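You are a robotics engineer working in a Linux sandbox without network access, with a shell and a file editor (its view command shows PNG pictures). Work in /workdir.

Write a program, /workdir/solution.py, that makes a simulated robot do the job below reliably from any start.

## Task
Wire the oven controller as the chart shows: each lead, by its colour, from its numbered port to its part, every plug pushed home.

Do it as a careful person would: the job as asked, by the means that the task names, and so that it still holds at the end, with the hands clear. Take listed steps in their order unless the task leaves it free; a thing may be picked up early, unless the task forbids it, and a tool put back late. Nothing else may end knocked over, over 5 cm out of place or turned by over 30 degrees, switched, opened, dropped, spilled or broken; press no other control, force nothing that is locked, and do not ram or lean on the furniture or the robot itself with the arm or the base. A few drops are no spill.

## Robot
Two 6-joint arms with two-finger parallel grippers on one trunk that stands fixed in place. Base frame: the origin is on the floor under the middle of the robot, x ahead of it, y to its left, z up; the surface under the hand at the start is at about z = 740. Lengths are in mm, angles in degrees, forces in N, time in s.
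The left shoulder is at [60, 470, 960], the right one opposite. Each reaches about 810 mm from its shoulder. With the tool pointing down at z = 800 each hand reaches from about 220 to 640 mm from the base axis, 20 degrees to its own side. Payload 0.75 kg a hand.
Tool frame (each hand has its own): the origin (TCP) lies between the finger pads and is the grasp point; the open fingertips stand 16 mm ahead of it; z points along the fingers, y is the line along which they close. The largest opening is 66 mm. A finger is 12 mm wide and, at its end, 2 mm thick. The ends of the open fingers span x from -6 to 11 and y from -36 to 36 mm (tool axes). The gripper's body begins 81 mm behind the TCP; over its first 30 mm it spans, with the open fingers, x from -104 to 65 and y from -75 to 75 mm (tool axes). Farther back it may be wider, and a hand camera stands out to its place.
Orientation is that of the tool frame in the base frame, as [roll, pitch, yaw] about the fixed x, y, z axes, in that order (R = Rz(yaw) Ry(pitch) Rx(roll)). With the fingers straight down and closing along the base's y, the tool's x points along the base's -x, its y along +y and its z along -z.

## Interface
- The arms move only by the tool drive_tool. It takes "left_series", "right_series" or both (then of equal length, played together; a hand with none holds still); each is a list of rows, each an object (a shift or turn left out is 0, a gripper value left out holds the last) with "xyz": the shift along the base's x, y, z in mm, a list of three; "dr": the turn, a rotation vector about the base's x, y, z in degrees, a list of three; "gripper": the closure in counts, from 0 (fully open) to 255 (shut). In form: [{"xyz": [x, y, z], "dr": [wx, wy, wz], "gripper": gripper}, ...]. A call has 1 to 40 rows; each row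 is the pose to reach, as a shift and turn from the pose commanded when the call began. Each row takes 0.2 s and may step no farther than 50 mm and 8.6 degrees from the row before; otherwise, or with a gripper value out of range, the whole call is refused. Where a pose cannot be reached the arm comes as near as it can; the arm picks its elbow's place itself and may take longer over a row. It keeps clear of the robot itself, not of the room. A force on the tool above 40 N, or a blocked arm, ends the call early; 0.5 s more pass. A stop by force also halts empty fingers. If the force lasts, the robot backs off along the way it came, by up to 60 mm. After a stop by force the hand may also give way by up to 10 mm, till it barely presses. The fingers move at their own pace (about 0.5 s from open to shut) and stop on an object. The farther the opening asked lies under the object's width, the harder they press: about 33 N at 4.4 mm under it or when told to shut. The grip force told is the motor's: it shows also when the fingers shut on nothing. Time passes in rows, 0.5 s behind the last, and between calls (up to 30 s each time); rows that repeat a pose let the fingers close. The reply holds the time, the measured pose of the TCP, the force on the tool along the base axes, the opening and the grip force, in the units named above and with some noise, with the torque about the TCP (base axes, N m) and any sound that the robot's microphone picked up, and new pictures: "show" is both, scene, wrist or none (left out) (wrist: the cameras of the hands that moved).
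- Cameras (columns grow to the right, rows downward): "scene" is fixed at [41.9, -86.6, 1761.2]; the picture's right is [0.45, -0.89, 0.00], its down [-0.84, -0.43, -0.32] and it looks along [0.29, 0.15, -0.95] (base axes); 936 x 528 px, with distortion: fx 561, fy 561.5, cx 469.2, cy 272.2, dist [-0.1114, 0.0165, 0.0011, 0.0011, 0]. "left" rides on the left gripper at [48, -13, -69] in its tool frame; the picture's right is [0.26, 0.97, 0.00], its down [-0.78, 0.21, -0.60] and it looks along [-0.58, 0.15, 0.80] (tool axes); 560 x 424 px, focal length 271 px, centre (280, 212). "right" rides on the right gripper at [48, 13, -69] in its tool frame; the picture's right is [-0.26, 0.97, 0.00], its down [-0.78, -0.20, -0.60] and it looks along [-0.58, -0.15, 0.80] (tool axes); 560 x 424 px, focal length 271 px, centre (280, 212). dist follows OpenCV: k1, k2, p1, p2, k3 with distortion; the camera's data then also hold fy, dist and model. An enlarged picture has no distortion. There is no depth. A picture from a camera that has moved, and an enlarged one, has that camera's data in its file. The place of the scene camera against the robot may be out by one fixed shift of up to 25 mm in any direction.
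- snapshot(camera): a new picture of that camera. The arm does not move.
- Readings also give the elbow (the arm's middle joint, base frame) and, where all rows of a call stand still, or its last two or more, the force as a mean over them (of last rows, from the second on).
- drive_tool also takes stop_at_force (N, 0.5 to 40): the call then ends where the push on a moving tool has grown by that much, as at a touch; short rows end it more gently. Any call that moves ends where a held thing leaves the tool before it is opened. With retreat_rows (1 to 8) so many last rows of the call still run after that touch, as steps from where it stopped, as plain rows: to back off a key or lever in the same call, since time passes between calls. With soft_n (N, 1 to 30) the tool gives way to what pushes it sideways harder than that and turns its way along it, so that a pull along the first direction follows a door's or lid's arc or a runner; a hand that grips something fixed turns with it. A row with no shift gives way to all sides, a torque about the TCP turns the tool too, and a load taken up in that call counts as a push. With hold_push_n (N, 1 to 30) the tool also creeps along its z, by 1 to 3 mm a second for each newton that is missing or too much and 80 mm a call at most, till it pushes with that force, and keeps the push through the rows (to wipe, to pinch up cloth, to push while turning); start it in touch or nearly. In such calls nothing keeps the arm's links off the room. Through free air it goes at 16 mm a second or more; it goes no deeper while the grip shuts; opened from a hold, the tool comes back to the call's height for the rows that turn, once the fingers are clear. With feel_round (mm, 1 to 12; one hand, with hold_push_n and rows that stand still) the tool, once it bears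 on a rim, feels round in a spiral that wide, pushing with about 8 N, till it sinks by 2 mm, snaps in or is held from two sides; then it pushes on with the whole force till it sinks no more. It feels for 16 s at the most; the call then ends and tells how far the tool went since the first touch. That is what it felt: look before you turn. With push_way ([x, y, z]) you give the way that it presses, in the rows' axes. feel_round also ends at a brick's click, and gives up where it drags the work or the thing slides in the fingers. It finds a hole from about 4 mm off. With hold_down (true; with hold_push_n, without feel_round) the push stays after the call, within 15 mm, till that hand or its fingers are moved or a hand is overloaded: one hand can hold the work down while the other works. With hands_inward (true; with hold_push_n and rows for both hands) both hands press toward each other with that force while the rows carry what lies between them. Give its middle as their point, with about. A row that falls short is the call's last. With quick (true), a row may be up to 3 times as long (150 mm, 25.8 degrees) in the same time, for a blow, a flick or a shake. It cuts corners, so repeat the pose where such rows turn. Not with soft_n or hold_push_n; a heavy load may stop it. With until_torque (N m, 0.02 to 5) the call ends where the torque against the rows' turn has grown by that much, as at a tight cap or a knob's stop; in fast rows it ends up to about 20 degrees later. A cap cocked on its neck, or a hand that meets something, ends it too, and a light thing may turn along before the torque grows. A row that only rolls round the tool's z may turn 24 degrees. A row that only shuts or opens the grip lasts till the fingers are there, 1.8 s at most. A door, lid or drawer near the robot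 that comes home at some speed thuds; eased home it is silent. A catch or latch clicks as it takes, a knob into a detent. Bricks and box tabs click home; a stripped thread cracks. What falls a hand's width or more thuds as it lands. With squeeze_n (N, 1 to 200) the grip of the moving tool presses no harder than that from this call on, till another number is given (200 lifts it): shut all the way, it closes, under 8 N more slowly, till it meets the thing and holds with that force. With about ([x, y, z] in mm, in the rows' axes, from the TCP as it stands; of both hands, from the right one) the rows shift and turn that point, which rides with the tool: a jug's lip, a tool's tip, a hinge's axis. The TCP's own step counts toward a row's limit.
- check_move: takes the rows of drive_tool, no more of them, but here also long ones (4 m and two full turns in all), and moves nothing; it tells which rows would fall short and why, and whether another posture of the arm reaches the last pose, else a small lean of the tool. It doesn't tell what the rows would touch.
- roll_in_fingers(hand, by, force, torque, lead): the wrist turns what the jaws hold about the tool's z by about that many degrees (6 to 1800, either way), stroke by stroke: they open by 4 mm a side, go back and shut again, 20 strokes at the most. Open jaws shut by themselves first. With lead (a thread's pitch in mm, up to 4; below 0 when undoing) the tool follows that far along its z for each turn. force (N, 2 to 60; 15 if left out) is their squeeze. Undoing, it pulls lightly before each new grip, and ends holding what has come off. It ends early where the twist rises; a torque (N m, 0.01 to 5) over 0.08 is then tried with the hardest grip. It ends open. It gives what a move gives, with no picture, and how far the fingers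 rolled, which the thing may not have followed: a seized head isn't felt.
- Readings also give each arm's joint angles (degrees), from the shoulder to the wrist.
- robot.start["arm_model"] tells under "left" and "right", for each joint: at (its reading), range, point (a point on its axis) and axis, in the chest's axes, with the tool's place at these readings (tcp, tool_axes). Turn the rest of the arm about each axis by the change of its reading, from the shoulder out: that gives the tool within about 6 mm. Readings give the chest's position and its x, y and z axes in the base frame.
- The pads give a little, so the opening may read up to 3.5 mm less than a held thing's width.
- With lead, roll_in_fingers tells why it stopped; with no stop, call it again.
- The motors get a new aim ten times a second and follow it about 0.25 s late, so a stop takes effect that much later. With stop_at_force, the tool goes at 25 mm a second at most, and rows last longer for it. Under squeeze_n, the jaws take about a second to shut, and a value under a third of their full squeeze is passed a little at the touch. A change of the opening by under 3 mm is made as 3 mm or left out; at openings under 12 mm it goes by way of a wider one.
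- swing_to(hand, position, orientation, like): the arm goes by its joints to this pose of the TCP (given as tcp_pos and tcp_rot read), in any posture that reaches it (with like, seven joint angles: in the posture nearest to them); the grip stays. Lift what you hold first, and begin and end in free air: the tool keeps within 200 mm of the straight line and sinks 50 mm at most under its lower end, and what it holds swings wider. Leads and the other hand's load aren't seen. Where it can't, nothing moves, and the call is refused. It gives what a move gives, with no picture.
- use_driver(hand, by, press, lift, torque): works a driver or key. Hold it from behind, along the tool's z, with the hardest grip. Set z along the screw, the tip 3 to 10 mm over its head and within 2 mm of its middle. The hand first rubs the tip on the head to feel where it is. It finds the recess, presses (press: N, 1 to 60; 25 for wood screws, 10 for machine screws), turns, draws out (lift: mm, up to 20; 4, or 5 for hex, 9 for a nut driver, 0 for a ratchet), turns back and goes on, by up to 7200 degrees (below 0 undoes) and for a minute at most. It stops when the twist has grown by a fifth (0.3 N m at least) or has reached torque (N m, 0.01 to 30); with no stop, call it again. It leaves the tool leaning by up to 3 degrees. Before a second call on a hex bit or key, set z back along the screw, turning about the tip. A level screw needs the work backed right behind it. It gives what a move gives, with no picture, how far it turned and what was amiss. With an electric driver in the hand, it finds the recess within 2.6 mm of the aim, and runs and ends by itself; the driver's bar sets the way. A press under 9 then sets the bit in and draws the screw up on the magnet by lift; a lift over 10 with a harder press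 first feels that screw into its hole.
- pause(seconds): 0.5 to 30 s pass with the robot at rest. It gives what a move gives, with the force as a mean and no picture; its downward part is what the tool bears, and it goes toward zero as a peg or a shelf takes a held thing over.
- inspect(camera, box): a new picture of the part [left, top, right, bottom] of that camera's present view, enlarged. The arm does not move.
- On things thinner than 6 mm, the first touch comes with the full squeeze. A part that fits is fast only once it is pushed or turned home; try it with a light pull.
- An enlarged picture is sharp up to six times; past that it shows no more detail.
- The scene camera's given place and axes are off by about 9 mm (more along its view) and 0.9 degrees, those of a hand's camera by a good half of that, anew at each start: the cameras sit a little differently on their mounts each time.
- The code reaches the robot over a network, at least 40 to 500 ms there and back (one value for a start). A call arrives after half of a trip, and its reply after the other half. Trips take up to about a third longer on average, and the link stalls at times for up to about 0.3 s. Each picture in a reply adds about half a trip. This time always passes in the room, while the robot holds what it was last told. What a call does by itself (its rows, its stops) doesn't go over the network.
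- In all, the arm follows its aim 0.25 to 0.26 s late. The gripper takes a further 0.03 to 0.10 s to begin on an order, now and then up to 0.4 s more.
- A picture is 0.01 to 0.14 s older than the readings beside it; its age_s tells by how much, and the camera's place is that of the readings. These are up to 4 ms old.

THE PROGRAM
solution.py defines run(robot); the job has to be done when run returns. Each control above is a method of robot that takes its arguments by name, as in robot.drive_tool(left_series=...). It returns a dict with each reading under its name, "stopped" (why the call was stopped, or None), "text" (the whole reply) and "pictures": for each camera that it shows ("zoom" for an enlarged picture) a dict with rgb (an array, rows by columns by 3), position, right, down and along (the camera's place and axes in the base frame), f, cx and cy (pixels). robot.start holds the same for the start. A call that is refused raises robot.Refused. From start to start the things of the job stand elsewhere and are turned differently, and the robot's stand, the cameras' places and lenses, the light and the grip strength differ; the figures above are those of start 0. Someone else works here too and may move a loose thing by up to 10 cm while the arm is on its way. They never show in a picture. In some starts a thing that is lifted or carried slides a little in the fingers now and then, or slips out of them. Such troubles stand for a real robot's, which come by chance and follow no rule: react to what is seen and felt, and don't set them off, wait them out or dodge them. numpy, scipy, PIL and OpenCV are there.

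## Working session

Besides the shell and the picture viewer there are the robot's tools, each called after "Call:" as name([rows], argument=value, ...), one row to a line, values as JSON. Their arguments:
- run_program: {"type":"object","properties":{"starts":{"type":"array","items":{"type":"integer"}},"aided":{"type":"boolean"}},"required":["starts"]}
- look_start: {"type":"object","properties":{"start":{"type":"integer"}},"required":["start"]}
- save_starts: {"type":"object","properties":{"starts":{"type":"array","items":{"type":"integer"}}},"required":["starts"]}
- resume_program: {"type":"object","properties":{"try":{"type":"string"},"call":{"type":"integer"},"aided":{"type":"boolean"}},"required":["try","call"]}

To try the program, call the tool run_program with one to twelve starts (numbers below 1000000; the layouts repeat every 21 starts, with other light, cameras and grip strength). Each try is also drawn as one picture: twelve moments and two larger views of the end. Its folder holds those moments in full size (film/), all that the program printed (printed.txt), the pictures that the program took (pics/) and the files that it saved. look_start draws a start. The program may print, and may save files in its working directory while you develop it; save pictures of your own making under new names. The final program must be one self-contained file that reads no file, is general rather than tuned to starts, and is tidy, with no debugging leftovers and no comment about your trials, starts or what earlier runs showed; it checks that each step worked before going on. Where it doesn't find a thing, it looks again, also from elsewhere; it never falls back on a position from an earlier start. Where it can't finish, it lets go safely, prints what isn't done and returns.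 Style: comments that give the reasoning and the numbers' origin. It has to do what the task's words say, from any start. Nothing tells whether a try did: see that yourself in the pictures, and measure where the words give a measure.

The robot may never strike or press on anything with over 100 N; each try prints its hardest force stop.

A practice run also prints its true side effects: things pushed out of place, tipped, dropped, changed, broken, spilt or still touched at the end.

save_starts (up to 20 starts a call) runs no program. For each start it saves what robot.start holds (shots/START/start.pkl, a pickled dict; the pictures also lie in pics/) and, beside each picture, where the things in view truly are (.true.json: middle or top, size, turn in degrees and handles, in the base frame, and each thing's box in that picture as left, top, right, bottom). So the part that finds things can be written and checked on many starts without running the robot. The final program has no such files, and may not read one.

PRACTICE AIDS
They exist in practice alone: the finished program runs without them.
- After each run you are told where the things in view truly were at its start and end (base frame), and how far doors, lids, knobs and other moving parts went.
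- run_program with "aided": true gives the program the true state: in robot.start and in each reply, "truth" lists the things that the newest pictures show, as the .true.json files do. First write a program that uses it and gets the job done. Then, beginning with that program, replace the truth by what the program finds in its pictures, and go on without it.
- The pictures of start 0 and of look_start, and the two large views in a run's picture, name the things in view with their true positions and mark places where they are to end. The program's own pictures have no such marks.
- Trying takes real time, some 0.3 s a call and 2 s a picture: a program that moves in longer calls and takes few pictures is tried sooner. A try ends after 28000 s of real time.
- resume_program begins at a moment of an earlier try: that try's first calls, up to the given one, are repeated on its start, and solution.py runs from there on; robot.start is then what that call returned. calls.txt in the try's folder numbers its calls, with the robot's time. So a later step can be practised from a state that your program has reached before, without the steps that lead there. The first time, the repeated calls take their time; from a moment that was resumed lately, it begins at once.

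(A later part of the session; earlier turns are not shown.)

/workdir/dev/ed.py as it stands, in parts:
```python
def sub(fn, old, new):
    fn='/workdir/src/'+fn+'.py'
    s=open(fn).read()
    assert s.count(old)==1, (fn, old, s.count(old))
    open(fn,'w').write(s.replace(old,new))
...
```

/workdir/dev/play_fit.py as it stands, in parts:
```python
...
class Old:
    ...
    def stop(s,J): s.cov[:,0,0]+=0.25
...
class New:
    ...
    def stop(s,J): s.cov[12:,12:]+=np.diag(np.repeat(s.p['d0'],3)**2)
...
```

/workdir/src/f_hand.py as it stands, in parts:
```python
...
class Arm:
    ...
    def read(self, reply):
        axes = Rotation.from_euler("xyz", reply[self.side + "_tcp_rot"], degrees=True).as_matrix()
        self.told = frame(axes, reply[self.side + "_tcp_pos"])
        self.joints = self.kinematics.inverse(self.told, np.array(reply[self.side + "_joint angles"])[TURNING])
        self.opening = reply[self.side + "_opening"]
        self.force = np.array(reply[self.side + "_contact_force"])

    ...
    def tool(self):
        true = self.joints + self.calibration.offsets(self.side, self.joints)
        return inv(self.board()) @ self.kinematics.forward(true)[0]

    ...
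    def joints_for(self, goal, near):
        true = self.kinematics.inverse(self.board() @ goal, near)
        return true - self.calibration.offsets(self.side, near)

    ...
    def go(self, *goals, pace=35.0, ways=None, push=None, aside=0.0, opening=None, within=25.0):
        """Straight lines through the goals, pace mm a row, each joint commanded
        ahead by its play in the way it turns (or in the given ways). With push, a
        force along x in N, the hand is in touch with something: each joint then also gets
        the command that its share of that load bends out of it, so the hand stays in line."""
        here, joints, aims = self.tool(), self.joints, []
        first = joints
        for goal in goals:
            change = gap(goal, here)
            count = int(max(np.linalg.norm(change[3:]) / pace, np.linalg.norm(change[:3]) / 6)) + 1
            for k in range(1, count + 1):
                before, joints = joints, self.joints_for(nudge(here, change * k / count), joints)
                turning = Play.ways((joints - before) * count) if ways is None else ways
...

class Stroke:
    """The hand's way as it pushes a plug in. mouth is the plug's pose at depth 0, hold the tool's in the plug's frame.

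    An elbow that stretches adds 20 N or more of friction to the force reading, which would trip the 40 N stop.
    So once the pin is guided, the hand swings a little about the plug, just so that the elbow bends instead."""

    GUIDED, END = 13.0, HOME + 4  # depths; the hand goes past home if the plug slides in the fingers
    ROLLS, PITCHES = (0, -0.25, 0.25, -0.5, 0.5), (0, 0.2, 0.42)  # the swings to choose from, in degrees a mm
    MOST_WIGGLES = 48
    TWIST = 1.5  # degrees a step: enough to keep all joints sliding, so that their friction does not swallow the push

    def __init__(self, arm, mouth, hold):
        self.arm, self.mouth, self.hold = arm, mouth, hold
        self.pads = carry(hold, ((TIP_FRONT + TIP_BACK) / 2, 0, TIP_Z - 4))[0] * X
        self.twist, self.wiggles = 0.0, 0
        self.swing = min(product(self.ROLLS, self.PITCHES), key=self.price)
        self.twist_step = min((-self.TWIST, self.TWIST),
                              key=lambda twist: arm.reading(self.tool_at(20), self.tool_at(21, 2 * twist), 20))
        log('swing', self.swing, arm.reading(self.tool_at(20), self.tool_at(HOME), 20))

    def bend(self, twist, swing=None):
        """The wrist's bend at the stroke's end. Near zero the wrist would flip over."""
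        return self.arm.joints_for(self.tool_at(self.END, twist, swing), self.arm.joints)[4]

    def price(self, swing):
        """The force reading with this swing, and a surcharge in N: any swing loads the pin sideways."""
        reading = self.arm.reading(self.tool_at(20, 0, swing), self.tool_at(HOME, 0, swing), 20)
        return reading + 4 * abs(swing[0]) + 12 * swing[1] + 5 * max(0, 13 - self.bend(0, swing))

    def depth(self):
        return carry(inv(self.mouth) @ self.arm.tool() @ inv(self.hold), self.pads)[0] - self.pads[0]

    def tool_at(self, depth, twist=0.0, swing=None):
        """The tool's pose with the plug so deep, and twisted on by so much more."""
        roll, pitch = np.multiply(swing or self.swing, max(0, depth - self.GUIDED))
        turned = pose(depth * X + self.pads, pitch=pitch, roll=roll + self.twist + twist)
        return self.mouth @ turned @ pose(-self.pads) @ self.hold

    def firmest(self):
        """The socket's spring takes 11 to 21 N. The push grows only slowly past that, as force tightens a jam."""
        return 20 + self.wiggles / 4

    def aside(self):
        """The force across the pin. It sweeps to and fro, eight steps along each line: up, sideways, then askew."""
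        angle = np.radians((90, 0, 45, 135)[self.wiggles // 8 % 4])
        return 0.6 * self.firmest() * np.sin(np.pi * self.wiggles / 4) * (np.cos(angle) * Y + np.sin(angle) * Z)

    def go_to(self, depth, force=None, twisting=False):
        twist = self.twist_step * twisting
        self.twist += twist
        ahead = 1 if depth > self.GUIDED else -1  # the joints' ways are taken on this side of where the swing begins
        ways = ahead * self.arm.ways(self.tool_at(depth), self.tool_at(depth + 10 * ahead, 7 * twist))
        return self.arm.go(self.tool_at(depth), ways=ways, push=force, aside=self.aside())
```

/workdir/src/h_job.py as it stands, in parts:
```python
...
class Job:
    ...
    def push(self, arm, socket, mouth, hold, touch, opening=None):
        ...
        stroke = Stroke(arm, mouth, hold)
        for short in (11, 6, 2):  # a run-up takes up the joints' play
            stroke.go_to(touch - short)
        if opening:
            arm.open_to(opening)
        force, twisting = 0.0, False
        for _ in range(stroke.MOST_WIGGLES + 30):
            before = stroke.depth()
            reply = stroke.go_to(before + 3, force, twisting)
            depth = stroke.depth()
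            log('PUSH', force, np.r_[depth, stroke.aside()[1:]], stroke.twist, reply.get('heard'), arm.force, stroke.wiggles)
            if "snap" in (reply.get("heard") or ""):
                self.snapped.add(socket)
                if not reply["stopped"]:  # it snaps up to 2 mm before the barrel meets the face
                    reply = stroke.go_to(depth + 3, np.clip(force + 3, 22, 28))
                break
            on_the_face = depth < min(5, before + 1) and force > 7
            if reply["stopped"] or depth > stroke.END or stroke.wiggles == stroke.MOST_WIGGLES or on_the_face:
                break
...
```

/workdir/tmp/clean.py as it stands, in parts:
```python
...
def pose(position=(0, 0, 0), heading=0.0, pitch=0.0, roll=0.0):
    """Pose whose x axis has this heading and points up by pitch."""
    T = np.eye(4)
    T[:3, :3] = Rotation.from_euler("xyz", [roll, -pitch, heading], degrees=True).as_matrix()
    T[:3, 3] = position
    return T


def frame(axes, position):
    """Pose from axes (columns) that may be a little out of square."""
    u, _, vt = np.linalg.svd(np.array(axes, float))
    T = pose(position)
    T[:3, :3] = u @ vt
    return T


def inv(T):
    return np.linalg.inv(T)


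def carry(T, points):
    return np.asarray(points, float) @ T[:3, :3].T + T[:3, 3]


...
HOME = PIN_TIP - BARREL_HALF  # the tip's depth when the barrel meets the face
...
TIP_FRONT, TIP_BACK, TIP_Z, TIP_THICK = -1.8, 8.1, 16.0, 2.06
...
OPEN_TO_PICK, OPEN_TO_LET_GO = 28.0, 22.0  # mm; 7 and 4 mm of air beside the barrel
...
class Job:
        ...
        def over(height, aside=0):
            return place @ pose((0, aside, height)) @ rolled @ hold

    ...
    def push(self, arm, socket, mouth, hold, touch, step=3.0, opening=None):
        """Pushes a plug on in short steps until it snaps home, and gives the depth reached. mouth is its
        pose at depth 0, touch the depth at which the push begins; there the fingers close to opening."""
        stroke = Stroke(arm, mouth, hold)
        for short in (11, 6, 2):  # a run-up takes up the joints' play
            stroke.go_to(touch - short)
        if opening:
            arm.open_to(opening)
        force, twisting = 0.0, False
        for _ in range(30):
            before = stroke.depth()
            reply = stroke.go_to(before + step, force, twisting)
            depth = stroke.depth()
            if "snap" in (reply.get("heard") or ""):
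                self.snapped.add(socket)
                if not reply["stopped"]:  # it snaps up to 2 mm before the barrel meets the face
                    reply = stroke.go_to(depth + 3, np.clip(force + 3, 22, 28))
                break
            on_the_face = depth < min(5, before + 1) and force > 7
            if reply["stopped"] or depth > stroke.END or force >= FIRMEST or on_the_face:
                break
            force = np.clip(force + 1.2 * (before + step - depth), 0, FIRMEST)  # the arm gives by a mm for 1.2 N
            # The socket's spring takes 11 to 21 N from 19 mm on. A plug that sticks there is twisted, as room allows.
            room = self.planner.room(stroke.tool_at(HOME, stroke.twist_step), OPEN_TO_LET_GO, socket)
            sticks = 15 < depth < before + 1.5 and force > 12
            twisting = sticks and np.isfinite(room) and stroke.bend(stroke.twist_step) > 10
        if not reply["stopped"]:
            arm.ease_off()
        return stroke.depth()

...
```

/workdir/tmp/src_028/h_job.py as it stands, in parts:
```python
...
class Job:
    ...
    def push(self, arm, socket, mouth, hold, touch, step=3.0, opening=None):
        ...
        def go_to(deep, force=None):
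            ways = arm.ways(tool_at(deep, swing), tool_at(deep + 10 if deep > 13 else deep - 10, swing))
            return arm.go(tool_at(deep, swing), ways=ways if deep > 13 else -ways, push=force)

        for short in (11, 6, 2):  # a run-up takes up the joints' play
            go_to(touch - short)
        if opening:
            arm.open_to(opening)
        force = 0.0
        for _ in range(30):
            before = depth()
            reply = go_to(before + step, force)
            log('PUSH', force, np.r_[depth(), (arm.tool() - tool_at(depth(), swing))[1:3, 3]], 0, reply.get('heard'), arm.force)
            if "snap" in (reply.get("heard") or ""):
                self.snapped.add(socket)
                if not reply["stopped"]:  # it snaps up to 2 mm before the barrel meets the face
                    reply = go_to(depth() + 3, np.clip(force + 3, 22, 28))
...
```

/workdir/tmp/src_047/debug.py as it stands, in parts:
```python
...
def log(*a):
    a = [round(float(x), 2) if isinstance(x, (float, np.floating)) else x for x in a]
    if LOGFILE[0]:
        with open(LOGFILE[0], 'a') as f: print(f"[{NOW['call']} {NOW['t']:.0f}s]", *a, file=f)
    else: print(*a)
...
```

```bash
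cd /workdir && cat src/c_models.py src/e_seeing.py
```

```text
# ---------------------------------------------------------------- the board
# All work is laid out in the board's frame: the origin is on the table under
# port 3, x runs into the board, y to the left, z up. The sizes are measured
# from enlarged pictures; where the board stands is found anew on each run.

SOCKET_Z, SOCKET_RADIUS = 40.0, 3.6
PLATE_TOP, PLATE_ENDS, ROUNDING = 8.0, (-461.0, 382.0), 4.7
LABEL_Z = (63.9, 82.2)
DISPLAY = (20.8, 94.3, 79.3, 103.1)
KNOBS = {"SONDA": 160.0, "GAS": 115.0, "FAISCA": 148.0, "ALARME": 135.0}  # tops of what stands on the boxes
# name: middle y, width, depth, top, label width, colour (the table being grey 115)
BOXES = {
    "FONTE": (310.0, 99.6, 80.5, 89.4, 58.3, (40, 42, 46)),
    "SONDA": (185.0, 69.8, 80.5, 89.4, 58.3, (45, 80, 130)),
    "controller": (0.0, 210.0, 90.3, 109.4, 0, (150, 150, 150)),
    "GAS": (-195.0, 74.9, 80.5, 89.4, 58.3, (140, 115, 25)),
    "FAISCA": (-300.0, 69.8, 80.5, 89.4, 58.3, (120, 35, 35)),
    "ALARME": (-395.0, 69.8, 80.5, 89.4, 58.3, (85, 92, 105)),
}
PARTS = [name for name in BOXES if name != "controller"]
SOCKETS = {f"port {n}": 40.0 * (3 - n) for n in range(1, 6)}
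SOCKETS.update({name: BOXES[name][0] for name in PARTS})
CORNERS = np.array([[[0, y - w / 2, PLATE_TOP], [depth, y + w / 2, top]]
                    for y, w, depth, top, _, _ in BOXES.values()])
LIGHTER, DARKER, LESS_BROWN = (1, 1, 1), (-1, -1, -1), (0, 0.4, 1)
X, Y, Z = np.eye(3)


def clear_of_boxes(points, eye):
    """Which points no box hides from eye."""
    way = (eye - points)[:, None] + 1e-9
    near = (CORNERS[:, 0] + 1.5 - points[:, None]) / way
    far = (CORNERS[:, 1] - 1.5 - points[:, None]) / way
    enters, leaves = np.minimum(near, far).max(2), np.maximum(near, far).min(2)
    return ~((leaves > enters) & (leaves > 0)).any(1)


def board_outline(eye, empty=tuple(SOCKETS)):
    """Empty sockets, labels, the display, the plate's foot and the boxes' silhouettes."""
    outline = Outline()
    angle = np.linspace(0, 2 * np.pi, 16, endpoint=False)
    ring = np.outer(np.cos(angle), Y) + np.outer(np.sin(angle), Z)
    for name in empty:
        middle = np.array([0, SOCKETS[name], SOCKET_Z])
        outline.add(middle + SOCKET_RADIUS * ring, np.cross(X, ring), ring, LIGHTER)
    labels = [(y - w / 2, y + w / 2, *LABEL_Z, DARKER) for y, _, _, _, w, _ in BOXES.values() if w]
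    for y0, y1, z0, z1, step in labels + [(*DISPLAY, LIGHTER)]:
        for z, out in ((z0, -Z), (z1, Z)):
            outline.add(spaced([0, y0, z], [0, y1, z], 12), Y, out, step)
        for y, out in ((y0, -Y), (y1, Y)):
            outline.add(spaced([0, y, z0], [0, y, z1], 6), Z, out, step)
    foot = spaced([0.5, PLATE_ENDS[0], 0.8], [0.5, PLATE_ENDS[1], 0.8], 100)
    outline.add(foot, Y, -X - Z, LESS_BROWN)
    # A rounded edge shows where the line of sight grazes it.
    for core in CORNERS + [[ROUNDING], [-ROUNDING]]:
        for axis, along in enumerate((X, Y, Z)):
            for ends in ((0, 0), (0, 1), (1, 0), (1, 1)):
                pick = np.insert(ends, axis, 0)
                start = core[pick, range(3)]
                length = core[1, axis] - core[0, axis]
                out = (2 * pick - 1) * (1 - along)
                grazing = unit(np.cross(along, start - eye))
                grazing *= np.sign(grazing @ out)
                if (grazing * out > -1e-9).all():
                    edge = spaced(start, start + length * along, int(length / 9))
                    outline.add(edge + ROUNDING * grazing, along, grazing)
    model = outline.arrays()
    return model[:, clear_of_boxes(model[0], eye)]


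def board_patches(eye):
    """Points on the board's faces with their tones, for a first rough match."""
    points, colours = [], []

    def patch(low, high, colour, pitch=9.0):
        grid = [spaced(a, b, max(1, int((b - a) / pitch))) for a, b in zip(low, high)]
        grid = np.stack(np.meshgrid(*grid), -1).reshape(-1, 3)
        points.append(grid)
        colours.append(np.tile(colour, (len(grid), 1)))

    for (low, high), (y, _, _, top, label, colour) in zip(CORNERS, BOXES.values()):
        patch(low, [0, high[1], 53 if label else 30], colour)
        patch([0, low[1], top], high, 1.25 * np.array(colour), 14)
        if label:
            patch([0, y - label / 2, LABEL_Z[0]], [0, y + label / 2, LABEL_Z[1]], (130, 130, 130), 6)
    patch([0, DISPLAY[0], DISPLAY[2]], [0, DISPLAY[1], DISPLAY[3]], (40, 35, 35), 7)
    patch([0, PLATE_ENDS[0], 5], [0, PLATE_ENDS[1], 5], (125, 98, 70))
    patch([-22, PLATE_ENDS[0], 0], [-22, PLATE_ENDS[1], 0], (115, 115, 115))
    for (left, _), (_, right) in zip(CORNERS, CORNERS[1:]):
        patch([0, right[1], PLATE_TOP], [30, left[1], PLATE_TOP], (110, 85, 60), 7)
    points, colours = np.vstack(points), np.vstack(colours)
    seen = clear_of_boxes(points, eye)
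    return points[seen], tone(colours[seen]) - tone([115, 115, 115])


def likeness(tones, expected, width=0.25):
    """1 where tones match, falling to 0; brightness counts half, as shading changes it."""
    return np.exp(-0.5 * (((tones - expected) * [0.5, 1, 1]) ** 2).sum(-1) / width ** 2)


# ---------------------------------------------------------------- a plug
# Its frame: the origin in the middle of the coloured barrel, x along the pin.
# Barrel 14 by 28 mm, pin 30 mm, black sleeve 10 mm.

BARREL_RADIUS, BARREL_HALF = 7.0, 13.9
PIN_RADIUS, PIN_TIP = 3.1, 43.5
SLEEVE_END, SLEEVE_RADII = -24.0, (3.0, 3.85)
HOME = PIN_TIP - BARREL_HALF  # the tip's depth when the barrel meets the face
# colour: its two hue values against the table's grey, measured on the barrels
HUES = {"red": (1.0, 0.07), "green": (-0.75, 0.55), "blue": (-0.4, -0.56), "yellow": (0.18, 1.1)}
COLOURS = [*HUES, "white"]
# colour: how red, green and blue change from the barrel to something grey
FADING = {"red": (-2, 1, 1), "green": (1, -1.6, 0.4), "blue": (1, 0.3, -1.5),
          "yellow": (-0.7, -0.6, 1.3), "white": DARKER}


def lying(plug):
    """This pose laid flat on the table."""
    return pose(np.r_[plug[:2, 3], BARREL_RADIUS], heading_of(plug))


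def in_line(socket, depth=HOME, roll=0.0):
    """A plug on a socket's axis, its tip that far past the face."""
    return pose((depth - PIN_TIP, SOCKETS[socket], SOCKET_Z), roll=roll)


def colour_maps(tones, surround):
    """For each lead colour, 0 to 1 for how well each pixel has it. Shade and gloss
    weaken a hue but do not turn it. White is grey that is a fifth or more
    brighter than the table round it."""
    hue, maps = tones[..., 1:], {}
    for colour, (a, b) in HUES.items():
        along, across = (hue @ way / (a * a + b * b) for way in ((a, b), (-b, a)))
        maps[colour] = np.clip(4 * along - 1, 0, 1) * np.clip(3 - 8 * np.abs(across) / (0.4 + np.abs(along)), 0, 1)
    grey = np.clip(3 - 15 * np.linalg.norm(hue, axis=-1), 0, 1)
    maps["white"] = grey * np.clip(8 * (tones[..., 0] - surround) - 1, 0, 1)
    return {colour: np.float32(shares) for colour, shares in maps.items()}


def plug_outline(eye, colour):
    outline = Outline()
    distance = np.hypot(eye[1], eye[2])
    toward = np.array([0, eye[1], eye[2]]) / distance
    across = np.cross(X, toward)

    def sides(x0, x1, r0, r1, count, step):
        x, r = spaced(x0, x1, count)[:, None], spaced(r0, r1, count)[:, None]
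        taper = (r1 - r0) / (x1 - x0)
        cosine = np.clip((r0 + taper * (eye[0] - x0)) / distance, -0.95, 0.95)
        for side in (-1, 1):
            out = cosine * toward + side * np.sqrt(1 - cosine ** 2) * across
            outline.add(x * X + r * out, X + taper * out, out, step)

    def rim(x, radius, facing, count, step):
        # Of an end that faces the eye the far half is silhouette, else the near half.
        angle = np.linspace(-1.15, 1.15, count) + np.pi * (facing * (eye[0] - x) > 0)
        out = np.outer(np.cos(angle), toward) + np.outer(np.sin(angle), across)
        along = np.cross(X, out)
        corner = (x - 0.8 * facing) * X + (radius - 0.8) * out  # rims are rounded by 0.8 mm
        grazing = unit(np.cross(along, corner - eye))
        grazing *= np.sign((grazing * (facing * X + out)).sum(1))[:, None]
        outline.add(corner + 0.8 * grazing, along, grazing, step)

    sides(-BARREL_HALF + 1, BARREL_HALF - 1, BARREL_RADIUS, BARREL_RADIUS, 14, FADING[colour])
    for facing in (-1, 1):
        rim(facing * BARREL_HALF, BARREL_RADIUS, facing, 13, FADING[colour])
    sides(BARREL_HALF, PIN_TIP, PIN_RADIUS, PIN_RADIUS, 12, (0, 0, 0))  # bright metal may be lighter or darker
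    rim(PIN_TIP, PIN_RADIUS, 1, 9, (0, 0, 0))
    sides(SLEEVE_END, -BARREL_HALF, *SLEEVE_RADII, 6, LIGHTER)
    if eye[0] < -BARREL_HALF:
        angle = np.linspace(-1.3, 1.3, 11)
        out = np.outer(np.cos(angle), toward) + np.outer(np.sin(angle), across)
        outline.add(-(BARREL_HALF + 0.3) * X + SLEEVE_RADII[1] * out, np.cross(X, out), out, LIGHTER)
    # Drop the points whose line of sight runs through another piece of the plug.
    model = outline.arrays()
    sight = model[0][:, None] + np.linspace(0.5, 40, 40)[:, None] * unit(eye - model[0])[:, None]
    joints = [SLEEVE_END, -BARREL_HALF, BARREL_HALF, PIN_TIP + 0.1]
    piece = np.searchsorted(joints, sight[..., 0])
    radius = np.array([2.6, 3.7, BARREL_RADIUS + 0.2, PIN_RADIUS + 0.2, 0])[piece]
    other = piece != np.searchsorted(joints, model[0][:, :1])
    return model[:, ~(other & (np.hypot(sight[..., 1], sight[..., 2]) < radius)).any(1)]


# ---------------------------------------------------------------- the chart
# A card of 420 by 304 mm that leans back by 29.5 degrees behind the board. Places on
# it are y from its middle and z from its foot. Row n has port n's number, two plugs in
# the lead's colour, and the part's name in a frame of the part's colour.

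CARD_LEAN = 29.5
ROW_Z = 241 - 40.3 * np.arange(5)
DIGIT_Y, ICON_YS, FRAME_YS = 158, (118, 110, 102, -38, -46, -54), (-65, -68, -187, -190)


def on_card(ys, zs):
    return np.array([(0, y, z) for y in ys for z in zs], float)


# ---------------------------------------------------------------- the fingers
# Each is a wedge, measured from pictures at several openings (tool frame).

WIDEST = 66.0
TIP_FRONT, TIP_BACK, TIP_Z, TIP_THICK = -1.8, 8.1, 16.0, 2.06
FRONT_EDGE = np.array([-0.355, 0.098, -1])  # from the tip up the inner face
BACK_EDGE = np.array([0.204, 0.426, -1])  # from the tip up the outer face


def finger_outline(opening):
    outline = Outline()
    for side in (-1, 1):
        mirror = np.array([1, side, 1])
        front = np.array([TIP_FRONT, opening / 2, TIP_Z]) * mirror
        back = np.array([TIP_BACK, opening / 2, TIP_Z]) * mirror
        outer = back + side * TIP_THICK * Y
        outline.add(spaced(front, front + 44 * FRONT_EDGE * mirror, 20), FRONT_EDGE * mirror, -side * Y, LIGHTER)
        outline.add(spaced(outer, outer + 32 * BACK_EDGE * mirror, 20), BACK_EDGE * mirror, side * Y + Z, LIGHTER)
        outline.add(spaced(front, back, 10), X, -side * Y, LIGHTER)
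    return outline.arrays()


def clear_of_fingers(points, eye, opening):
    """Which points between the fingers they do not hide from eye."""
    sight = points[:, None] + np.linspace(0.02, 0.6, 40)[:, None] * (eye - points)[:, None]
    x, y, up = sight[..., 0], np.abs(sight[..., 1]) - opening / 2, TIP_Z - sight[..., 2]
    return ~((up > 0) & (x > TIP_FRONT + up * FRONT_EDGE[0] - 0.5) & (x < TIP_BACK + up * BACK_EDGE[0] + 0.5)
             & (y > up * FRONT_EDGE[1] - 0.3) & (y < TIP_THICK + up * BACK_EDGE[1])).any(1)


def mask_fingers(view, mount, opening, margin=0.5):
    """Takes the fingers, grown by margin mm, and their round roots out of view.free."""
    for side in (-1, 1):
        def section(up):
            front, back = TIP_FRONT + up * FRONT_EDGE[0], TIP_BACK + up * BACK_EDGE[0]
            inner = opening / 2 + up * FRONT_EDGE[1] - margin
            outer = opening / 2 + TIP_THICK + up * BACK_EDGE[1] + margin
            return [(x, side * y, TIP_Z - up) for x in (front - margin, back + margin) for y in (inner, outer)]
        root = [(x, side * (opening / 2 + y), z) for x, z in ((29, -42), (29, -60), (10, -30), (-25, -70))
                for y in (8, 60)]
        for solid in (section(-margin) + section(80), root):
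            uv = np.clip(view.pixels(mount, solid), -5000, 5000)
            cv2.fillConvexPoly(view.free, cv2.convexHull(np.int32(np.round(uv))), 0)


FINGERS_DOWN = np.diag([-1.0, 1, -1, 1])


def hand_pose(position=(0, 0, 0), heading=0.0, lean=0.0):
    """The tool with its fingers down, their tips swung forward by lean."""
    return pose(position, heading, lean) @ FINGERS_DOWN


def grip_on_plug(lean, along=0.0, heading=0.0):
    """The tool's pose in a lying plug's frame: the middle of the fingertips' 10 mm
    on the barrel, and their lower corner 1 mm over the table."""
    past_axis = (BARREL_RADIUS - 1 - 5 * np.sin(np.radians(lean))) / np.cos(np.radians(lean))
    return hand_pose((along, 0, 0), heading, lean) @ pose((-(TIP_FRONT + TIP_BACK) / 2, 0, past_axis - TIP_Z))


def hand_points(opening):
    """Points on the parts of the hand that could touch the board, as the other hand's camera shows them."""
    def sheet(xs, ys, z):
        return [(x, y, z) for x in np.linspace(*xs, 4) for y in np.arange(ys[0], ys[1] + 1, 12.5)]
    fingers = [(x, side * (opening / 2 + y), TIP_Z - up) for up in range(0, 70, 8) for side in (-1, 1)
               for x in (TIP_FRONT + up * FRONT_EDGE[0], TIP_BACK + up * BACK_EDGE[0])
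               for y in (0, TIP_THICK + min(up, 40) * BACK_EDGE[1])]
    rail, housing = sheet((-30, 30), (-75, 75), -81), sheet((-104, -55), (-25, 25), -100)
    return np.array(fingers + rail + housing + sheet((40, 65), (-25, 25), -62))


def clearance(tool, points, wired):
    """How far these points of the hand stay from the board and the plugs in it."""
    solids = [*CORNERS, [[0, PLATE_ENDS[0], 0], [100, PLATE_ENDS[1], PLATE_TOP]]]
    solids += [[[22, SOCKETS[name] - 18, 0], [58, SOCKETS[name] + 18, top]] for name, top in KNOBS.items()]
    solids += [[[SLEEVE_END - BARREL_HALF, SOCKETS[name] - BARREL_RADIUS, SOCKET_Z - BARREL_RADIUS],
                [0, SOCKETS[name] + BARREL_RADIUS, SOCKET_Z + BARREL_RADIUS]] for name in wired]
    solids, points = np.array(solids), carry(tool, points)[:, None]
    return np.maximum(solids[:, 0] - points, points - solids[:, 1]).max(2).min()


# ---------------------------------------------------------------- finding things


def board_score(view, camera):
    """A score for many changes of the camera's pose: how well the board's colours then fit."""
    points, expected = board_patches(camera[:3, 3])
    tones = view.tones()

    def score(changes):
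        uv = view.pixels_for(camera, changes, points)
        return (view.shows(uv) * (likeness(sample(tones, uv), expected) - 0.4)).sum(1)
    return score


def find_board(view, seed):
    """The board's place and heading in the base frame, roughly, from the scene camera.
    The search spreads over what the arms can reach of a table at z = 740."""
    guess = pose((520, 0, 740))
    camera = inv(guess) @ view.told
    score = board_score(view, camera)

    def fitness(places):
        rotvec = np.outer(-places[:, 2], Z)
        eyes = np.einsum("nij,nj->ni", turn(rotvec), camera[:3, 3] - places * [1, 1, 0])
        return score(np.c_[rotvec, eyes - camera[:3, 3]]) - places[:, 2] ** 2

    best, _ = search(fitness, np.array([70, 130, 3.0]), [(1, 4000), (0.3, 1000), (0.1, 500), (0.03, 300)], seed)
    return guess[:3, 3] + best * [1, 1, 0], best[2]


def read_chart(view, camera):
    """{colour: (port, part)} from a picture of the chart, or None if it does not read clearly."""
    def pixels(places, points):
        cards = np.array([pose((170 + x, 20 + y, z), heading, -CARD_LEAN) for x, y, z, heading in places])
        placed = np.einsum("nij,pj->npi", cards[:, :3, :3], points) + cards[:, None, :3, 3]
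        return np.clip(view.pixels(camera, placed), -9, 9999)

    # The weakest of red, green and blue tells any ink, yellow too, from paper.
    weakest = np.log(cv2.GaussianBlur(view.rgb, (0, 0), 1).min(2) + 12)
    ink = np.float32(np.clip(3 * (np.percentile(weakest, 95) - weakest) - 0.7, 0, 1))
    paper = np.vstack([on_card(range(-50, 121, 20), np.r_[ROW_Z - 20, 262]), on_card((-202, 202), range(70, 300, 20)),
                       on_card(range(-180, 181, 20), (297,))])
    inked = np.vstack([on_card(ICON_YS + FRAME_YS, np.r_[ROW_Z - 6, ROW_Z + 6]), on_card((DIGIT_Y,), ROW_Z)])

    def contrast(places):
        return sample(ink, pixels(places, inked)).mean(1) - sample(ink, pixels(places, paper)).mean(1)

    place, score = search(contrast, np.array([40, 70, 5, 9.0]), [(1, 10000), (0.3, 2000), (0.1, 1000), (0.03, 400)])

    def tone_at(ys, zs):
        uv = pixels([place], on_card(ys, zs))[0]
        tones = tone(sample(view.rgb, uv)[view.shows(uv)])
        return np.median(tones, axis=0) if len(tones) >= 4 else np.zeros(3)

    # Against the paper, a frame is as dark as its box would be against grey 170.
    frames = {part: tone(BOXES[part][5]) - tone([170] * 3) for part in PARTS}
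    hues, chart = {**HUES, "white": (0, 0)}, {}
    for row, z in enumerate(ROW_Z):
        white = tone_at(range(-20, 81, 20), (z + 20,))
        lead, rim = (tone_at(ys, (z - 5, z, z + 5)) - white for ys in (ICON_YS, FRAME_YS))
        colour = min(hues, key=lambda name: np.linalg.norm(lead[1:] - hues[name]))
        chart[colour] = f"port {row + 1}", min(frames, key=lambda name: np.linalg.norm(rim - frames[name]))
        log('row', lead, rim, chart[colour], np.linalg.norm(lead[1:] - hues[colour]), np.linalg.norm(rim - frames[chart[colour][1]]))
    log('chart', place, score)
    every_socket_once = sorted(sum(chart.values(), ())) == sorted(SOCKETS)
    return chart if every_socket_once and score > 0.55 else None


def find_mount(view, nominal, opening, seed):
    """Where a hand camera really sits, from the fingers' edges, and the part of them that was found."""
    model = finger_outline(opening)
    brightness = np.log(view.rgb.mean(2) + 20)

    def contrast(changes):
        outside, inside = (sample(brightness, view.pixels_for(nominal, changes, points))
                           for points in (model[0] + model[2], model[0] - model[2]))
        return np.clip(outside - inside, -0.5, 0.5).sum(1)

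    spread = np.repeat([0.4, 5.0], 3)  # a good half of the scene camera's error
    rough, _ = search(contrast, spread * [1, 1, 1, 1.6, 1.6, 1.6], [(1, 15000), (0.4, 3000), (0.15, 1000)], seed)
    fit = Fit([view], lambda eye: model, lambda x: nudge(nominal, x), np.diag(spread ** 2), (5, 4, 3, 2, 2), rough)
    log('mount', fit.x, fit.found, fit.share)
    return nudge(nominal, fit.x), fit.share


def fit_plug(view, camera, colour, guess, spread, reaches):
    """A plug's pose near guess and its Fit. spread is for x, y, z, heading and pitch."""
    def place(x):
        return guess @ pose(x[:3], x[3], x[4])
    fit = Fit([view], lambda eye: plug_outline(eye, colour), lambda x: inv(place(x)) @ camera,
              np.diag(np.square(spread)), reaches)
    return place(fit.x), fit


def find_lying(view, camera, plug):
    """The pose of this plug on the table, from close by, or None. A clean match finds 80 % of
    its outline. One that cords prop up has been misplaced from afar, so other starts are tried."""
    fits = []
    for x, y, z, heading, pitch in np.random.default_rng(0).normal(size=(40, 5)) * [3, 3, 4, 6, 9]:
        start = plug.pose @ pose((x, y, abs(z)), heading, pitch) if fits else plug.pose
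        fits.append(fit_plug(view, camera, plug.colour, start, (4, 4, 1.5, 5, 3), (10, 7, 5, 3, 2, 2)))
        if fits[-1][1].share > 0.8:
            break
    place, fit = max(fits, key=lambda pair: pair[1].found)
    log('hover', np.r_[(inv(plug.pose) @ place)[:3, 3], wrapped(heading_of(place) - heading_of(plug.pose)), pitch_of(place)], fit.found, fit.share)
    return lying(place) if fit.found >= 35 and fit.share > 0.5 else None


def find_barrel(view, camera, colour, guess, spread, shows, least_share):
    """The pose of a plug that is held in line, by the pads or by a socket, or None.
    spread tells how far it may have slid, sunk and pitched from guess, shows(points)
    what is not hidden."""
    def outline(eye, plug):
        model = plug_outline(eye, colour)
        return model[:, shows(carry(plug, model[0]))]

    local, spread = inv(guess) @ camera, np.array(spread, float)
    points, _, outward, steps = outline(local[:3, 3], guess)
    if len(points) < 22:
        return None
    pixel = np.linalg.norm(local[:3, 3]) / view.f  # mm
    soft = cv2.GaussianBlur(view.rgb, (0, 0), max(0.22 / pixel, 0.6))

    def contrast(slips):
        rotvec = np.outer(slips[:, 2], Y)
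        eyes = np.einsum("nij,nj->ni", turn(rotvec), local[:3, 3] - slips[:, [0, 0, 1]] * [1, 0, 1])
        changes = np.c_[rotvec, eyes - local[:3, 3]]
        outside, inside = (sample(soft, view.pixels_for(local, changes, points + way * outward))
                           for way in (0.5, -0.5))
        rise = np.where(steps.any(1), ((outside - inside) * steps).sum(2), np.linalg.norm(outside - inside, axis=2))
        return np.tanh(rise / 20).sum(1) - 0.3 * ((slips / spread) ** 2).sum(1)

    def refined(x, z, pitch):
        rough = guess @ pose((x, 0, z), pitch=pitch)

        def place(x):
            return rough @ pose(x[:3], x[3], x[4])
        fit = Fit([view], lambda eye: outline(eye, rough), lambda x: inv(place(x)) @ camera,
                  np.diag(np.square([1.5, 0.5, spread[1] / 2, 0.8, spread[2] / 2])),
                  np.array([2.5, 1.5, 1, 0.8]) * max(view.f / 271, 2))
        log('barrel', colour, np.array([x, z, pitch]), fit.x, fit.found, fit.share)
        return place(fit.x), fit

    # White against the controller's face is faint enough to lead the search astray, so the guess competes with it.
    slip, _ = search(contrast, spread, [(1, 3000), (0.25, 800), (0.08, 400)])
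    plug, fit = max(refined(*slip), refined(0, 0, 0), key=lambda pair: pair[1].found)
    return plug if fit.found >= 22 and fit.share > least_share else None


Plug = namedtuple("Plug", "colour pose")


class TopView:
    """The table in front of the board as if seen from straight above, a pixel to
    the mm, at the height of a lying plug's axis. Rows run along x, columns along y."""

    CORNER, SHAPE = np.array([-330.0, -680.0]), (330, 1290)
    GRID = np.dstack([*(np.indices(SHAPE) + CORNER[:, None, None]), np.full(SHAPE, BARREL_RADIUS)])

    def __init__(self, view, camera, located=False):
        self.view, self.camera = view, camera
        self.located = located  # whether the board showed well enough to confirm the camera's pose
        uv = np.clip(view.pixels(camera, self.GRID), -9, 9999)
        sight = self.GRID - camera[:3, 3]
        # Beyond 1.6 mm a pixel, or seen flatter than 30 degrees, a barrel is too vague.
        self.seen = view.shows(uv) & (np.linalg.norm(sight, axis=2) < min(1.6 * view.f, 2 * camera[2, 3]))
        tones = sample(view.tones(), uv) * self.seen[..., None]
        filled = np.where(self.seen, tones[..., 0], np.median(tones[..., 0][self.seen]) if self.seen.any() else 0)
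        surround = cv2.medianBlur(np.uint8(np.clip(filled * 80 + 160, 0, 255)), 61) / 80 - 2
        self.colours = {c: shares * self.seen for c, shares in colour_maps(tones, surround).items()}
        self.dark = np.float32(np.clip(2.5 * (surround - filled) - 0.5, 0, 1))

    @classmethod
    def at(cls, image, places, points):
        """A map's values at points (x, y) of a thing, for each of its places (x, y, heading)."""
        points, places = np.asarray(points, float), np.atleast_2d(places)
        turned = np.exp(1j * np.radians(places[:, 2:])) * (points[:, 0] + 1j * points[:, 1])
        rows, columns = places[:, :1] + turned.real, places[:, 1:2] + turned.imag
        return sample(image, np.stack([columns - cls.CORNER[1], rows - cls.CORNER[0]], -1))

    def shows(self, plug):
        corners = [(x, y) for x in (SLEEVE_END, 22) for y in (-BARREL_RADIUS, BARREL_RADIUS)]
        return self.at(np.float32(self.seen), flat(plug), corners).min() > 0.5

    def covers(self, places, reach):
        """Which of these places on the table show with all that is within reach of them."""
        return self.at(np.float32(self.seen), places, [*product((-reach, 0, reach), repeat=2)]).min(1) > 0.5

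    def behind(self, colour, points, plug):
        """How much of this colour, the plug's own barrel apart, shows in the line of
        sight through points at any height; NaN where unseen."""
        eye = self.camera[:3, 3]
        landing = eye + (points - eye) * (eye[2] - BARREL_RADIUS) / (eye[2] - points[..., 2:])
        uv = np.clip(landing[..., 1::-1] - self.CORNER[::-1], -9, 9999)
        inside = ((uv > 0) & (uv < self.SHAPE[::-1])).all(-1) & (sample(np.float32(self.seen), uv) > 0.99)
        own = (colour == plug.colour) & (np.abs(carry(inv(plug.pose), landing)) < (21, 12, 9)).all(-1)
        return np.where(inside, sample(self.colours[colour], uv) * ~own, np.nan)

    def plug_score(self, colour, places):
        """Colour on the barrel, none beside it or on the pin, a dark sleeve, then the cord."""
        def mean(image, xs, ys):
            return self.at(image, places, [(x, y) for x in xs for y in ys]).mean(1)
        shares = self.colours[colour]
        return (mean(shares, (-11, -6, 0, 6, 11), (-4.5, 0, 4.5)) - mean(shares, (-10, 0, 10), (-11, 11))
                - 0.5 * mean(shares, (20, 24, 28), (-3, 3)) + 0.2 * mean(shares, (-29, -32), (-1, 1))
                + 0.5 * mean(self.dark * (1 - shares), (-22, -20, -18), (-1, 1)))

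    def plugs(self):
        """The plugs that lie in view, the clearest first."""
        found = []
        for colour, shares in self.colours.items():
            # A barrel fills a square of 9 mm, a cord of 4 mm does not.
            solid = np.uint8(cv2.blur(shares, (9, 9)) > 0.7)
            count, _, sizes, middles = cv2.connectedComponentsWithStats(solid)
            for k in sorted(range(1, count), key=lambda k: -sizes[k, cv2.CC_STAT_AREA])[:6]:
                start = np.r_[middles[k, ::-1] + self.CORNER, 0]
                best, score = search(lambda x: self.plug_score(colour, start + x), np.array([5, 5, 120.0]),
                                     [(1, 1500), (0.15, 300), (0.04, 150)])
                x, y, heading = start + best
                guess = pose((x, y, BARREL_RADIUS), heading)
                if score < 0.9 or not self.shows(guess) or any(apart(guess, other.pose) < 12 for _, other in found):
                    continue
                plug, fit = fit_plug(self.view, self.camera, colour, guess, (2, 2, 0.7, 6, 2), (4, 3, 2, 2))
                log('  blob', colour, np.array([x, y, wrapped(heading)]), score, fit.x, fit.found, fit.share)
                # What seems to lie partly inside the board is plugged in, or is a piece of the board.
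                inside = carry(plug, [PIN_TIP * X, (SLEEVE_END - 15) * X])[:, 0].max() > 6
                if fit.found >= 35 and fit.share > 0.5 and not inside:
                    found.append((score + fit.share, Plug(colour, lying(plug))))
        return [plug for _, plug in sorted(found, key=lambda pair: -pair[0])]


class Cords:
    """The cords round a lying plug. A cord is where every view shows its
    colour in the line of sight, which finds hanging ones as well as lying ones."""

    GRID = np.stack(np.meshgrid(np.arange(-24, 47, 2), np.arange(-20, 21, 2), np.arange(-4, 39, 3),
                                indexing="ij"), -1)

    def __init__(self, plug, tops):
        points = carry(plug.pose, self.GRID)
        agreed = [np.fmin.reduce([top.behind(colour, points, plug) for top in tops]) for colour in COLOURS]
        agreed = np.nan_to_num(agreed)
        filled = agreed.max(0)
        self.x, self.y = self.GRID[..., 0, 0], self.GRID[..., 0, 1]
        self.any_height = filled.max(2)
        self.low = (filled * (self.GRID[..., 2] < 11)).max(2)  # on the table or on the barrel
        self.foreign = np.delete(agreed, COLOURS.index(plug.colour), 0).max((0, 3))

    def near(self):
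        """Whether the fingers or the pin could catch another lead's cord, or the pin its own."""
        catching = np.where(self.x > 24, self.any_height, self.foreign)
        return (catching[(np.abs(self.y) <= 14) & (self.x > -14)] > 0.5).sum() >= 4

    def way_in(self, random):
        """Where along the barrel, and how far aside, the shut fingertips come down
        clear of cords. A little behind the middle leaves room to slide under the push."""
        def cost(along, aside):
            lengthwise = np.exp(-((self.x - along) / 8) ** 4)
            tips, swept = lengthwise * np.exp(-((self.y - aside) / 5) ** 2), lengthwise * (np.abs(self.y) < 15)
            return (np.average(self.any_height, weights=tips) + 2 * np.average(self.low, weights=swept)
                    + ((along + 2) / 30) ** 2 + (aside / 40) ** 2 + 0.01 * random.random())
        return min(((along, aside) for along in range(-8, 5, 2) for aside in range(-8, 9, 2)), key=lambda at: cost(*at))
```

```bash
cd /workdir && cat dev/ed.py && cat > tmp/e1.py <<'EOF'
exec(open('/workdir/dev/ed.py').read())
s=open('/workdir/src/f_hand.py').read()
i=s.index('class Stroke:')
new='''class Stroke:
    """The hand's way as it pushes a plug in. mouth is the plug's pose at depth 0, hold the tool's in the plug's frame.

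    An elbow that stretches adds 20 N or more of friction to the force reading, which would trip the 40 N stop.
    So once the pin is guided, the hand swings a little about the plug, just so that the elbow bends instead.
    A pin that is loaded sideways jams in the socket, and the readings do not tell to which side. So a plug
    that sticks is wiggled: it slides on as the load passes through zero."""

    GUIDED, END = 13.0, HOME + 4  # depths; the hand goes past home if the plug slides in the fingers
    ROLLS, PITCHES = (0, -0.25, 0.25, -0.5, 0.5), (0, 0.2, 0.42)  # the swings to choose from, in degrees a mm
    MOST_WIGGLES = 48  # by then the push has grown to 32 N, about all that the pads hold

    def __init__(self, arm, mouth, hold):
        self.arm, self.mouth, self.hold = arm, mouth, hold
        self.pads = carry(hold, ((TIP_FRONT + TIP_BACK) / 2, 0, TIP_Z - 4))[0] * X
        self.swing = min(product(self.ROLLS, self.PITCHES), key=self.price)
        self.wiggles = 0
        log('swing', self.swing, arm.reading(self.tool_at(20), self.tool_at(HOME), 20))

    def price(self, swing):
        """The force reading with this swing, and surcharges in N: any swing loads
        the pin sideways, and a wrist that it brings near straight could flip over."""
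        reading = self.arm.reading(self.tool_at(20, swing), self.tool_at(HOME, swing), 20)
        bend = self.arm.joints_for(self.tool_at(self.END, swing), self.arm.joints)[4]
        return reading + 4 * abs(swing[0]) + 12 * swing[1] + 5 * max(0, 13 - bend)

    def depth(self):
        return carry(inv(self.mouth) @ self.arm.tool() @ inv(self.hold), self.pads)[0] - self.pads[0]

    def tool_at(self, depth, swing=None):
        """The tool's pose with the plug so deep."""
        roll, pitch = np.multiply(swing or self.swing, max(0, depth - self.GUIDED))
        return self.mouth @ pose(depth * X + self.pads, pitch=pitch, roll=roll) @ pose(-self.pads) @ self.hold

    def firmest(self):
        """The socket's spring takes 11 to 21 N. The push grows only slowly past that, as force tightens a jam."""
        return 20 + self.wiggles / 4

    def aside(self):
        """The force across the pin. It sweeps to and fro, eight steps along each line: up, sideways, then askew."""
        angle = np.radians((90, 0, 45, 135)[self.wiggles // 8 % 4])
        return 0.6 * self.firmest() * np.sin(np.pi * self.wiggles / 4) * (np.cos(angle) * Y + np.sin(angle) * Z)

    def go_to(self, depth, force=None):
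        ahead = 1 if depth > self.GUIDED else -1  # the joints' ways are taken on this side of where the swing begins
        ways = ahead * self.arm.ways(self.tool_at(depth), self.tool_at(depth + 10 * ahead))
        return self.arm.go(self.tool_at(depth), ways=ways, push=force, aside=self.aside())
'''
open('/workdir/src/f_hand.py','w').write(s[:i]+new)
sub('f_hand','''        ahead by its play in the way it turns (or in the given ways). With push, a
        force along x in N, the hand is in touch with something: each joint then also gets
        the command that its share of that load bends out of it, so the hand stays in line."""''',
'''        ahead by its play in the way it turns (or in the given ways). With push, a force along
        x in N, and aside, one across it, the hand is in touch with something: each joint then also
        gets the command that its share of that load bends out of it, so the hand stays in line."""''')
sub('h_job','force, twisting = 0.0, False','force = 0.0')
sub('h_job','stroke.go_to(before + 3, force, twisting)','stroke.go_to(before + 3, force)')
sub('h_job',"stroke.twist, reply.get('heard')","0.0, reply.get('heard')")
sub('h_job','''            # The socket's spring takes 11 to 21 N from 19 mm on. A plug that sticks there is twisted, as room allows.
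            room = self.planner.room(stroke.tool_at(HOME, stroke.twist_step), OPEN_TO_LET_GO, socket)
            sticks = 15 < depth < before + 1.5 and force > 12 and abs(stroke.twist) < 12
            twisting = sticks and np.isfinite(room) and stroke.bend(stroke.twist_step) > 10
''','')
EOF
python3 tmp/e1.py && python3 dev/final.py tmp/clean.py && grep -n -i twist tmp/clean.py && ./build.sh && cat dev/tail.py src/debug.py
```

```text
def sub(fn, old, new):
    fn='/workdir/src/'+fn+'.py'
    s=open(fn).read()
    assert s.count(old)==1, (fn, old, s.count(old))
    open(fn,'w').write(s.replace(old,new))
def between(fn, start, end, new):
    fn='/workdir/src/'+fn+'.py'
    s=open(fn).read()
    assert s.count(start)==1, (fn, start, s.count(start))
    a=s.index(start); b=s.index(end,a+1) if end else len(s)
    open(fn,'w').write(s[:a]+new+s[b:])
undefined set()
unused set()
2072 lines
1189:        twist, bend, roll = self.joints[3:]
1190:        if self.holds() or bend > 0 and abs(twist) < 110 and abs(roll) < 170:
1409:        Carrying a plug from one side of that limit to the other would twist a loop into its cord."""
1561:        Swapping the ends over would twist a loop into the cord, so mover keeps to its side."""
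1810:        any twist out of it. The other plug is then set down, and the cord is paid out in a loop."""


plain_run = run
def run(robot):
    plain_run(Tape(robot))
import pickle, time, os
np.set_printoptions(suppress=True, precision=2, linewidth=250)
LOGFILE = ['log.txt']
NOW = dict(call=0, t=0.0, truth=None)
def log(*a):
    a = [round(float(x), 2) if isinstance(x, (float, np.floating)) else x for x in a]
    if LOGFILE[0]:
        with open(LOGFILE[0], 'a') as f: print(f"[{NOW['call']} {NOW['t']:.0f}s]", *a, file=f)
    else: print(*a)
def pitch_of(T):
    return np.degrees(np.arcsin(np.clip(T[2, 0], -1, 1)))
def dump(name, thing):
    if LOGFILE[0] == 'log.txt':
        with open(name, 'ab') as f: pickle.dump(thing, f)
def record(arm, view):
    view.number = NOW['call']
    dump('views.pkl', dict(n=view.number, side=arm.side, mount=arm.mount, opening=arm.opening, tool=arm.tool(), board=arm.board(), joints=arm.joints))
    log('picture', arm.side, round(view.f))
def packed(reply, fn):
    out = dict(reply)
    out['pictures'] = {k: dict(p, rgb=fn(p['rgb'])) for k, p in (reply.get('pictures') or {}).items()}
    return out
def read_tape(name):
    import glob
    out = []
    for part in sorted(glob.glob(name.replace('tape.pkl', 'tape*.pkl'))):
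        with open(part, 'rb') as f:
            while True:
                try: out.append(pickle.load(f))
                except EOFError: break
    return out
class TapeEnd(BaseException): pass
class Tape:
    """Records the robot's replies; with a tape, plays its first calls back before going live."""
    def __init__(self, robot, tape=None, upto=None):
        self.robot, self.played = robot, read_tape(tape)[:None if upto is None else upto + 1] if tape else []
        self.Refused = robot.Refused if robot else RuntimeError
        NOW['call'] = -1
        self.start = self.call('start', {})
    def call(self, name, kw):
        NOW['call'] += 1
        if NOW['call'] < len(self.played):
            was, _, reply = self.played[NOW['call']]
            if was != name: raise TapeEnd(f'call {NOW["call"]}: {name} but tape has {was}')
            reply = packed(reply, lambda b: cv2.imdecode(b, 1))
        elif self.robot is None: raise TapeEnd('end')
        else: reply = self.robot.start if name == 'start' else getattr(self.robot, name)(**kw)
        dump(f"tape{NOW['call'] // 200:02d}.pkl", (name, kw, packed(reply, lambda a: cv2.imencode('.png', a)[1])))
        NOW['t'] = reply.get('time_s', NOW['t']); NOW['truth'] = reply.get('truth') or NOW['truth']
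        return reply
    def __getattr__(self, name):
        return lambda **kw: self.call(name, kw)
```

```bash
cd /workdir && df -h . | tail -1 && du -sh runs
```

```text
/dev/vda        252G   16G   66G  20% /
14G	runs
```

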